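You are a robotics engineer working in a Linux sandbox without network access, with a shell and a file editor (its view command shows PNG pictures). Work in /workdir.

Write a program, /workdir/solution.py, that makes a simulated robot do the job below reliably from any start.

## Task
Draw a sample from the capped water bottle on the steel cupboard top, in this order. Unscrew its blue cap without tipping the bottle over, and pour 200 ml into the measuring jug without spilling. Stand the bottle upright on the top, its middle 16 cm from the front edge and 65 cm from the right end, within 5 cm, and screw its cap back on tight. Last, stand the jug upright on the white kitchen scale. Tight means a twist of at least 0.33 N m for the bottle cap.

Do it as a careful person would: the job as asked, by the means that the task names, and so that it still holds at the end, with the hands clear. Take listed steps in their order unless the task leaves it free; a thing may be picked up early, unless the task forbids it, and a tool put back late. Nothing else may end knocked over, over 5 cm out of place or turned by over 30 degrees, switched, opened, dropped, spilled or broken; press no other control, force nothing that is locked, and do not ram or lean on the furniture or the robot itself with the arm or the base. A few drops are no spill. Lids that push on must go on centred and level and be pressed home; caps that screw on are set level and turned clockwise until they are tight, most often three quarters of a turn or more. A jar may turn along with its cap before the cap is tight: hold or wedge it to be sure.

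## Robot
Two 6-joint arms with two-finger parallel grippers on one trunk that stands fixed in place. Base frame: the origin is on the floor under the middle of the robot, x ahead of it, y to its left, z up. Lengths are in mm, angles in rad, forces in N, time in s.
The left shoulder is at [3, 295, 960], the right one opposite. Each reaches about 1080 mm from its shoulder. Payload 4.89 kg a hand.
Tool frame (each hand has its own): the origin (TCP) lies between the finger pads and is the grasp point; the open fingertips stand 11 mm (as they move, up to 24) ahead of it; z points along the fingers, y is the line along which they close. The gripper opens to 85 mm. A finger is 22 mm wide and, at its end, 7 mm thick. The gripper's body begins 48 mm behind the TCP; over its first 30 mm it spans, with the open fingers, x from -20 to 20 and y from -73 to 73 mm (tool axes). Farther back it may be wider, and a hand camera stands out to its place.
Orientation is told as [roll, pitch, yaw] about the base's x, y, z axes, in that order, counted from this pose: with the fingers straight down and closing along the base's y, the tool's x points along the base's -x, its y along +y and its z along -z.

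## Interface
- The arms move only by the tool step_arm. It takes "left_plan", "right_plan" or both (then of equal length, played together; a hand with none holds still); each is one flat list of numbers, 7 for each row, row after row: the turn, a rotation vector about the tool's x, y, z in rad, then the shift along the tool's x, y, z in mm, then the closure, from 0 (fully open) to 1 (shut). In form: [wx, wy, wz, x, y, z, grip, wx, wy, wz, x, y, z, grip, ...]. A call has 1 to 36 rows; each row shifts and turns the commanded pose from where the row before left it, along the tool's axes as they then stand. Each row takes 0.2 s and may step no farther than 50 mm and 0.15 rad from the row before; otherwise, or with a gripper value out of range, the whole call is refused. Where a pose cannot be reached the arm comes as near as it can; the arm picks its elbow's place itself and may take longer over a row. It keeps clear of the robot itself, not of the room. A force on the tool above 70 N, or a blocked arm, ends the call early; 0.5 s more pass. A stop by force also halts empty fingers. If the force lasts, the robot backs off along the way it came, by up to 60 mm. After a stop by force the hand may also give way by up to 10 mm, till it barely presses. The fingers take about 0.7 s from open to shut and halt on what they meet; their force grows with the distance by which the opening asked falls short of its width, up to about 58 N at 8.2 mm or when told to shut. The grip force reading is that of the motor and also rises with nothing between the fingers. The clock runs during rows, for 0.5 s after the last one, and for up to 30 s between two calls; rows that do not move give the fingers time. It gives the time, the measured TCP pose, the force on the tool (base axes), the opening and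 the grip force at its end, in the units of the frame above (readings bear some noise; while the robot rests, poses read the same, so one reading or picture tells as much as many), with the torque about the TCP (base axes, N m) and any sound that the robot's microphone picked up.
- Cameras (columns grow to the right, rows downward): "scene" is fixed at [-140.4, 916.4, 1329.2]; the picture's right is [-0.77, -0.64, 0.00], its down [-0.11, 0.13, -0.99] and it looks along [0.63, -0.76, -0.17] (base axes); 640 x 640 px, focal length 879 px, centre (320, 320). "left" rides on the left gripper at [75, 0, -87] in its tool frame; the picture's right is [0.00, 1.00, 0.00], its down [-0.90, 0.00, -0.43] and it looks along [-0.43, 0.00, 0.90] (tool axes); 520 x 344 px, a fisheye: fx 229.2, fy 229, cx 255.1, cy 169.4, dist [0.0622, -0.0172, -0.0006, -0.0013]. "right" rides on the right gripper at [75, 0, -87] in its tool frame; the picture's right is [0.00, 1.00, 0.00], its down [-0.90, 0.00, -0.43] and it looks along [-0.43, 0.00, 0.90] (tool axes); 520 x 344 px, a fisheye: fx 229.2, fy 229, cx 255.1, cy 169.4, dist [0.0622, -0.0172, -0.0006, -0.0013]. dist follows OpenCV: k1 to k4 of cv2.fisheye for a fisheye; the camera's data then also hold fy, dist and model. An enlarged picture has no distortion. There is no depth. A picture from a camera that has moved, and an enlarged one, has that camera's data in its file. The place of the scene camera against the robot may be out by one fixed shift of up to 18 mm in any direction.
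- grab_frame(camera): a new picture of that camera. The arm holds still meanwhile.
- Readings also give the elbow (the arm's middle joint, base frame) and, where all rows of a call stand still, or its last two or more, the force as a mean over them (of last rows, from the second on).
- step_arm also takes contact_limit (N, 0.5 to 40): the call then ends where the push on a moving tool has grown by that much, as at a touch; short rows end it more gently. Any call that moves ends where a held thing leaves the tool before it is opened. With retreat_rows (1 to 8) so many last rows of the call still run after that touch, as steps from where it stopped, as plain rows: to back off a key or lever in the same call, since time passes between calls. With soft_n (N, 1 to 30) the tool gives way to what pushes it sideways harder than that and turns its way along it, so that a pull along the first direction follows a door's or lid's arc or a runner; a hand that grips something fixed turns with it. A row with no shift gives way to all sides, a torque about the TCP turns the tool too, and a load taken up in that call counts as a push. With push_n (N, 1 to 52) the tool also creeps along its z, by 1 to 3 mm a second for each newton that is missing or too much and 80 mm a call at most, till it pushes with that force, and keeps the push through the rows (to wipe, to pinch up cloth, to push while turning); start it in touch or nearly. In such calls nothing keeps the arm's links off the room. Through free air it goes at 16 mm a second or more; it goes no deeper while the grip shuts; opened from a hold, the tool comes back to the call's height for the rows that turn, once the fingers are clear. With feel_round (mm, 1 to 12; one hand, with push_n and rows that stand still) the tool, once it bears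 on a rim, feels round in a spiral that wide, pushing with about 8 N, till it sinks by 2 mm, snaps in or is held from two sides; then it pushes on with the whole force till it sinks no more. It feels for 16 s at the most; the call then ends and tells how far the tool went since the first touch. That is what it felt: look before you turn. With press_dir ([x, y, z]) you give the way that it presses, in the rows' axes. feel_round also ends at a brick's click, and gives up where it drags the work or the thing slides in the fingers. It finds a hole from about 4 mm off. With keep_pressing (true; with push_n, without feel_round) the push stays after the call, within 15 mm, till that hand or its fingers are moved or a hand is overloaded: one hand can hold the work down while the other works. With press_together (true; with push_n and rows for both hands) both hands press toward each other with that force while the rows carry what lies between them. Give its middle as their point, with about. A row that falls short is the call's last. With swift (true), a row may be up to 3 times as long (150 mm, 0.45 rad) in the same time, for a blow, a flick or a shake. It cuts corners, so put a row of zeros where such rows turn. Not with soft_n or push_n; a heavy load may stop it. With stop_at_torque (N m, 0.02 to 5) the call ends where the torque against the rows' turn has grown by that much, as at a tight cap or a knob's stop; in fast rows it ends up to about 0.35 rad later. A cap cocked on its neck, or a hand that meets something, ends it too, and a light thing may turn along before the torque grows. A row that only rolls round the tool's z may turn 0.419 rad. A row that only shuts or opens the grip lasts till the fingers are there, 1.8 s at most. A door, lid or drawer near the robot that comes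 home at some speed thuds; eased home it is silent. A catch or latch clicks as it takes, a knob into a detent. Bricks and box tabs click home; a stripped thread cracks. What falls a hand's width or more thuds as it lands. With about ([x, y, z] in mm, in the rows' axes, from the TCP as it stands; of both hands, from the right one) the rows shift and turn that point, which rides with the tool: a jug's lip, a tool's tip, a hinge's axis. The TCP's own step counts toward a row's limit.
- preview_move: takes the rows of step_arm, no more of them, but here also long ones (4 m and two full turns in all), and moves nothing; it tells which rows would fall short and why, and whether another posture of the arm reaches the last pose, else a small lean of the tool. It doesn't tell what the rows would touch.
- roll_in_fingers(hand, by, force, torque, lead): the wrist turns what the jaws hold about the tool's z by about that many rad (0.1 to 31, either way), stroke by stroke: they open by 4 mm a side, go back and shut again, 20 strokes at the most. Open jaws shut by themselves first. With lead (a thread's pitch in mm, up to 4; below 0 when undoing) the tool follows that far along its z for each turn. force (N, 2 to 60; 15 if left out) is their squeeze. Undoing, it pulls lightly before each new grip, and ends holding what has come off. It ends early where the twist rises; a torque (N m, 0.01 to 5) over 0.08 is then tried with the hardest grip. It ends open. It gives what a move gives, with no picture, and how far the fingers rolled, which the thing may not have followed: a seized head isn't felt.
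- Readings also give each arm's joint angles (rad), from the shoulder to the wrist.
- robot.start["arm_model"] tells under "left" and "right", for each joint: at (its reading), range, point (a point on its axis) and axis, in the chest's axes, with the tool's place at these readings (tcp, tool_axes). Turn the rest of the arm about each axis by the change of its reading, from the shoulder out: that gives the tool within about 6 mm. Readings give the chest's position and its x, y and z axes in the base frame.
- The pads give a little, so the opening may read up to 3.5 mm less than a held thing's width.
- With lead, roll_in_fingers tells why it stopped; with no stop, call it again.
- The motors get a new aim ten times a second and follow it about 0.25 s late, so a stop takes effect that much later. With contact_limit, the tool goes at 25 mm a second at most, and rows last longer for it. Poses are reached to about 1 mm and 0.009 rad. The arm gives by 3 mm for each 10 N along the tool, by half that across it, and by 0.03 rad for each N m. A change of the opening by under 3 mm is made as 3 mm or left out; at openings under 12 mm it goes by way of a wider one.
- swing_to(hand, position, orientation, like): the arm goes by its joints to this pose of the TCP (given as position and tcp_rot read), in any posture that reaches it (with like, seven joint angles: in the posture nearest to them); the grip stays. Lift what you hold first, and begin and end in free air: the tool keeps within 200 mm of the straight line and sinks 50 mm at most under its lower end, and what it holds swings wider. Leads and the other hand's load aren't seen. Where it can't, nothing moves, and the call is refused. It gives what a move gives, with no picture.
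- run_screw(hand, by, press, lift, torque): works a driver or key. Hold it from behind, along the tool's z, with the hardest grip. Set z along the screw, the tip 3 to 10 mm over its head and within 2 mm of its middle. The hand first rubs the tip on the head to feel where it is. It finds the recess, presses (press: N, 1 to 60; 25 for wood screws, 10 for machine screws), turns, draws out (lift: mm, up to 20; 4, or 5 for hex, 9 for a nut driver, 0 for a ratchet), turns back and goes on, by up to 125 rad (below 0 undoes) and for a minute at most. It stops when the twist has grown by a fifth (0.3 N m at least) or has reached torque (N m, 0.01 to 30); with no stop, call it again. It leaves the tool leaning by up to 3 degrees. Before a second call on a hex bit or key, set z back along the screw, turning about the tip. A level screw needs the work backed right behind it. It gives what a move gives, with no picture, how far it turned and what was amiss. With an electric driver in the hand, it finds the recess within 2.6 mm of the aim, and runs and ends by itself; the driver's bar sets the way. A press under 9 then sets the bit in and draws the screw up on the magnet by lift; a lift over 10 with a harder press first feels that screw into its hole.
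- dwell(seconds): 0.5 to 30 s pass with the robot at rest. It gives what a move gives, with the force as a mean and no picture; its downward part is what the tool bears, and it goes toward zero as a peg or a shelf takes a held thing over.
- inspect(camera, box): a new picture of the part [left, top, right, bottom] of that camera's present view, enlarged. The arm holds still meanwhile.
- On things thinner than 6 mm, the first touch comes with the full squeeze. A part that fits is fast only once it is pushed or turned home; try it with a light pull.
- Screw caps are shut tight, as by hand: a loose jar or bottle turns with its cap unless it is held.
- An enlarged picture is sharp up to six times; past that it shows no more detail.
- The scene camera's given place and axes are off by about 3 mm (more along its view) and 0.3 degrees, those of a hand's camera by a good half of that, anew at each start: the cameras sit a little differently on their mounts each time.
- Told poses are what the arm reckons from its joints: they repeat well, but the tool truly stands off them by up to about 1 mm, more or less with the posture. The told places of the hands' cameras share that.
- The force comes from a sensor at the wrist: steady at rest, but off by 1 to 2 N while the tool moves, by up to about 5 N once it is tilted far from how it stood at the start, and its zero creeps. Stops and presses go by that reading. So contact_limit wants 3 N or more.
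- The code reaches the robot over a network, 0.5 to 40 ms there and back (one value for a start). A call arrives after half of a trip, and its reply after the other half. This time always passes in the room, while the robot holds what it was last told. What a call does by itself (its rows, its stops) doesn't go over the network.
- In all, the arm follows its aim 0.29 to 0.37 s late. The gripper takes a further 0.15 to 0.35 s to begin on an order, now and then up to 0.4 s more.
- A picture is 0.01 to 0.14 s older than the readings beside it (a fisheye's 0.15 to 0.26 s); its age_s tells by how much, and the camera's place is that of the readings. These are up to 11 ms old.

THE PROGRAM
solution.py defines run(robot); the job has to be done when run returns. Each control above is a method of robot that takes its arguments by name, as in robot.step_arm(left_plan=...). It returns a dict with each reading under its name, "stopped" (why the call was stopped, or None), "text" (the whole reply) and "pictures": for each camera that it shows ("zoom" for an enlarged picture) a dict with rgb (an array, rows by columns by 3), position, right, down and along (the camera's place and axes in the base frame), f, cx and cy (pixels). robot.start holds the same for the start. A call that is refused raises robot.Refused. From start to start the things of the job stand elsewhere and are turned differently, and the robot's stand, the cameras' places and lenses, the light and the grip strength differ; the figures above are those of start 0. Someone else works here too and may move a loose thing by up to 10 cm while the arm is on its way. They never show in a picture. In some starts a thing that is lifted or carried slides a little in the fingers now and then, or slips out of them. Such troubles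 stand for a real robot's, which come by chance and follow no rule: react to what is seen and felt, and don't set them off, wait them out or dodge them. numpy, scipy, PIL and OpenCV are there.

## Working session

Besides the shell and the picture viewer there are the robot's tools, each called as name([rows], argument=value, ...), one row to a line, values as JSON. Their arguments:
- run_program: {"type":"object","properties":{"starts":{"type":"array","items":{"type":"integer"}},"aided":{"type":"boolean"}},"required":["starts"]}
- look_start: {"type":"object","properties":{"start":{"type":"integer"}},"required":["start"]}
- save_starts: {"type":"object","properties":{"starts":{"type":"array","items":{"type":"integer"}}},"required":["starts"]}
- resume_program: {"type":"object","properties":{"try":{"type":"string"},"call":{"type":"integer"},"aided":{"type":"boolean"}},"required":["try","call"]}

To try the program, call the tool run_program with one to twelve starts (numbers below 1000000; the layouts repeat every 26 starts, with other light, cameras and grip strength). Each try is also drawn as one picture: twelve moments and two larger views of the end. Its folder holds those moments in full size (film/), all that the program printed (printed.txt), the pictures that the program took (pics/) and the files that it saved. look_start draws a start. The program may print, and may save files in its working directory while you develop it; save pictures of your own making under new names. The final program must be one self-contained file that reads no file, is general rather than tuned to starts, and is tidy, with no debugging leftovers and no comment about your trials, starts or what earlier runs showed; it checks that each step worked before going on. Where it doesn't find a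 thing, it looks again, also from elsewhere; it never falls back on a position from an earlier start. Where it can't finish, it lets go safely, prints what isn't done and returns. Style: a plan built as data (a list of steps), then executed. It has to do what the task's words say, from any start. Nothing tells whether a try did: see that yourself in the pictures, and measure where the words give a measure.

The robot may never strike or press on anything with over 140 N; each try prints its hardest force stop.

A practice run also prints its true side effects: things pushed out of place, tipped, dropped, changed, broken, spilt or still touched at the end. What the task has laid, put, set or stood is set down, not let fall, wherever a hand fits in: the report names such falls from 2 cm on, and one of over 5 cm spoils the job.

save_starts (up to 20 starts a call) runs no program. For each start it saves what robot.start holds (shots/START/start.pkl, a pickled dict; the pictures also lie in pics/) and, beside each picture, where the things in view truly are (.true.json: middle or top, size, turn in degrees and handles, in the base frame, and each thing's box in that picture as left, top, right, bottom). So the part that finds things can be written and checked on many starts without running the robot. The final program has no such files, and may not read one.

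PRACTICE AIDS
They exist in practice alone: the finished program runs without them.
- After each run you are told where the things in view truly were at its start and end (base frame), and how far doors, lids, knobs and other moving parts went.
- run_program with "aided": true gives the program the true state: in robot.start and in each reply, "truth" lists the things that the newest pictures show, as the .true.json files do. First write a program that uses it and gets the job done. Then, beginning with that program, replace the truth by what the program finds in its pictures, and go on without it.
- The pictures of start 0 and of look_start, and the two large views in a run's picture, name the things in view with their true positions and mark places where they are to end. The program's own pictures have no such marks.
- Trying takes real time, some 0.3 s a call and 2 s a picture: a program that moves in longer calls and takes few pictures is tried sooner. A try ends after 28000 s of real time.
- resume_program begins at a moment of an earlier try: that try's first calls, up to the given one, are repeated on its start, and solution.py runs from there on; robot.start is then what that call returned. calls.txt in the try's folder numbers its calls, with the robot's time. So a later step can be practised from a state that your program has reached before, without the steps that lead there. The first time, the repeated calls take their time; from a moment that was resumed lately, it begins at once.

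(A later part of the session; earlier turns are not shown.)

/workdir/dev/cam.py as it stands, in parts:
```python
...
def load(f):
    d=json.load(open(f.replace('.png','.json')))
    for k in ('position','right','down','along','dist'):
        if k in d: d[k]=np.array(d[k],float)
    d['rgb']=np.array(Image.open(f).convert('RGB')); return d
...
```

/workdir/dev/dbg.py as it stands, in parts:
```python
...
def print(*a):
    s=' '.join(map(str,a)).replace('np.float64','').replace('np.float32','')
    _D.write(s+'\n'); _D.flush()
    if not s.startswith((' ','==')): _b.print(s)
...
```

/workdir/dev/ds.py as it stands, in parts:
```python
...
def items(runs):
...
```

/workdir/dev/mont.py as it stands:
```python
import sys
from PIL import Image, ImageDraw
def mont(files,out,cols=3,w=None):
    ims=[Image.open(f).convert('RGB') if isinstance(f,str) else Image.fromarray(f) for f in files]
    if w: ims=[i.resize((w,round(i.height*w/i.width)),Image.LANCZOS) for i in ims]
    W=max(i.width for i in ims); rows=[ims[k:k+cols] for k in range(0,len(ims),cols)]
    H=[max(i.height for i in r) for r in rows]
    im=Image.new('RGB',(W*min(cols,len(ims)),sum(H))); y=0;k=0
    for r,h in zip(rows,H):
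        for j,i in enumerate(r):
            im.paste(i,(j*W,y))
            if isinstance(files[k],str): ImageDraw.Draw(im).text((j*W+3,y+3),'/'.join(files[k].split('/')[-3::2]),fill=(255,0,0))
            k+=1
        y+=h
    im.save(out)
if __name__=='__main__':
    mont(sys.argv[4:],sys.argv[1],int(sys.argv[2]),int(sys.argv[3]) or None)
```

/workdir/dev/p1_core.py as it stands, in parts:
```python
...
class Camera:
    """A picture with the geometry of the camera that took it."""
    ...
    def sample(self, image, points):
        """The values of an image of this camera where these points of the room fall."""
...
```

```bash
cd /workdir/dev; cat > /tmp/rep39.py <<'E'
import sys,glob,json
sys.path.insert(0,'/workdir/dev')
from mont import mont
from PIL import Image, ImageDraw
import numpy as np
exec(open('/workdir/dev/p1_core.py').read())
pan={1007:244,2412:194,3333:144,4871:194,5150:244,6604:194,17029:144,28461:194,90210:194,123456:144,654321:144,777001:194}
def cam(f):
    j=json.load(open(f[:-4]+'.json')); j['rgb']=np.array(Image.open(f).convert('RGB')); return Camera(j)
ims=[];ends=[]
for s,y in pan.items():
    d=f'/workdir/runs/039_start{s}'; x=665
    X,Y=np.meshgrid(np.arange(x-45,x+45,0.3),np.arange(y+130,y+80,-0.3)); P=np.stack([X,Y,0*X+918],-1)[::-1,::-1]
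    c=cam(sorted(glob.glob(d+'/pics/*.png'))[-2])
    im=Image.fromarray(c.sample(c.rgb,P).astype(np.uint8)); ImageDraw.Draw(im).text((3,3),str(s),fill=(255,0,0),font_size=18); ims.append(np.array(im))
    e=Image.open(sorted(glob.glob(d+'/film/*.png'))[-1]).convert('RGB').resize((400,400)); ImageDraw.Draw(e).text((3,3),str(s),fill=(255,255,0),font_size=18); ends.append(np.array(e))
Image.fromarray(np.vstack([np.hstack(ims[i:i+4]) for i in (0,4,8)])).save('/tmp/a.png')
Image.fromarray(np.vstack([np.hstack(ends[i:i+4]) for i in (0,4,8)])).save('/tmp/b.png')
E
python /tmp/rep39.py; cat p1_core.py <(echo) p2_vision.py p3_steps.py | cmp - ../solution.py && echo "solution.py is the clean build"; ls -l ../solution.py; ls ../runs/039_start1007
```

```text
solution.py is the clean build
-rw-r--r-- 1 agent agent 73278 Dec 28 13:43 ../solution.py
calls.txt
film
film.png
pics
printed.txt
solution.py
```

View /tmp/a.png

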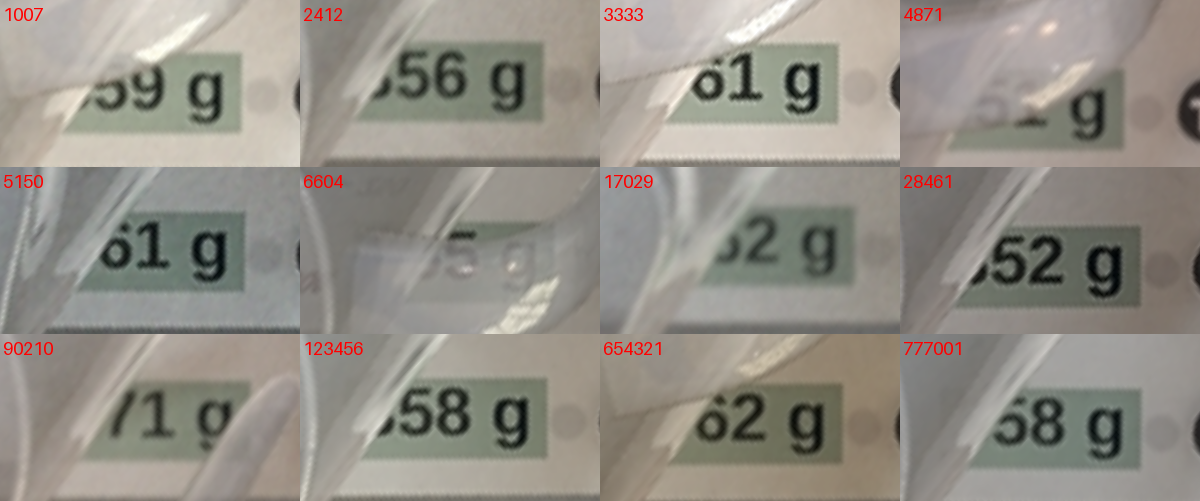

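View /tmp/b.png

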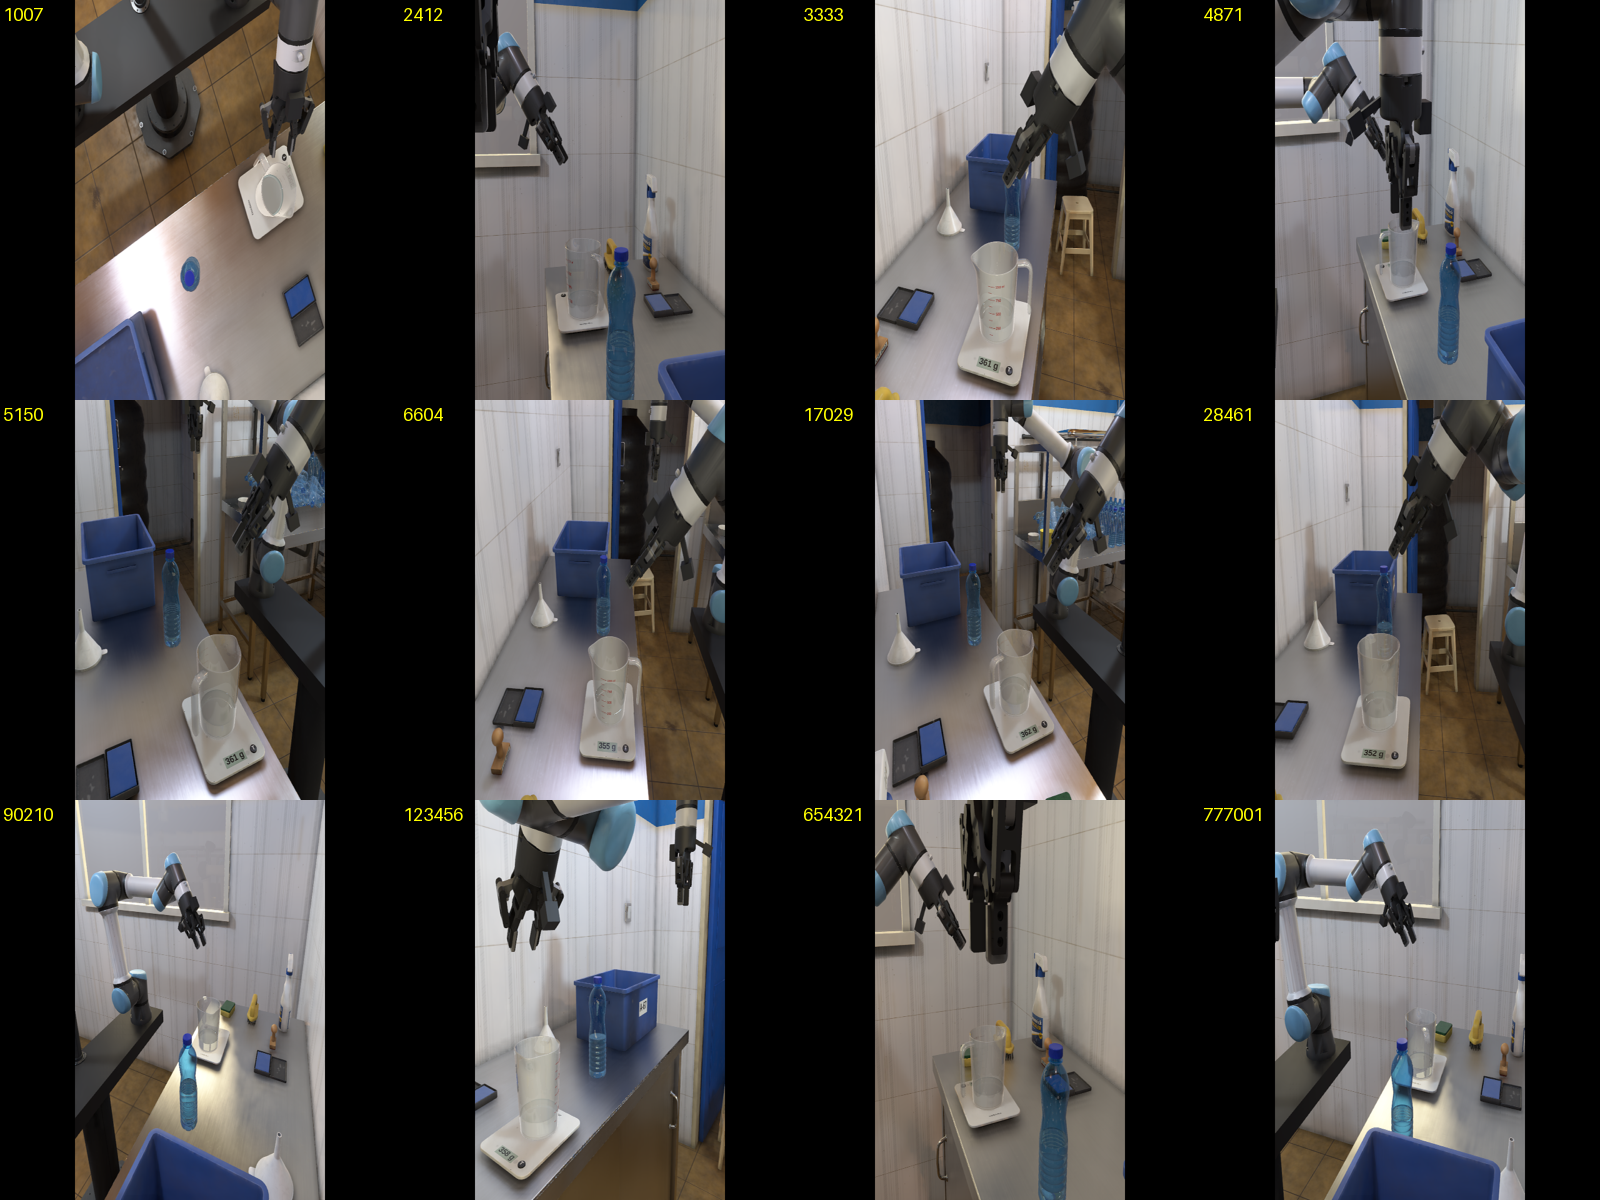

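```bash
cd /workdir && ls -la solution.py && python3 -c "import ast;ast.parse(open('solution.py').read());print('parses')" && wc -l solution.py && grep -nE "open\(|pickle|truth|savefig|imwrite|\.save\(" solution.py; ls -d */ | head -30; ls -d */*039* 2>/dev/null | head -20
```

```text
-rw-r--r-- 1 agent agent 73278 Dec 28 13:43 solution.py
parses
1670 solution.py
dev/
pics/
runs/
shots/
start0/
runs/039_start1007
runs/039_start123456
runs/039_start17029
runs/039_start2412
runs/039_start28461
runs/039_start3333
runs/039_start4871
runs/039_start5150
runs/039_start654321
runs/039_start6604
runs/039_start777001
runs/039_start90210
```

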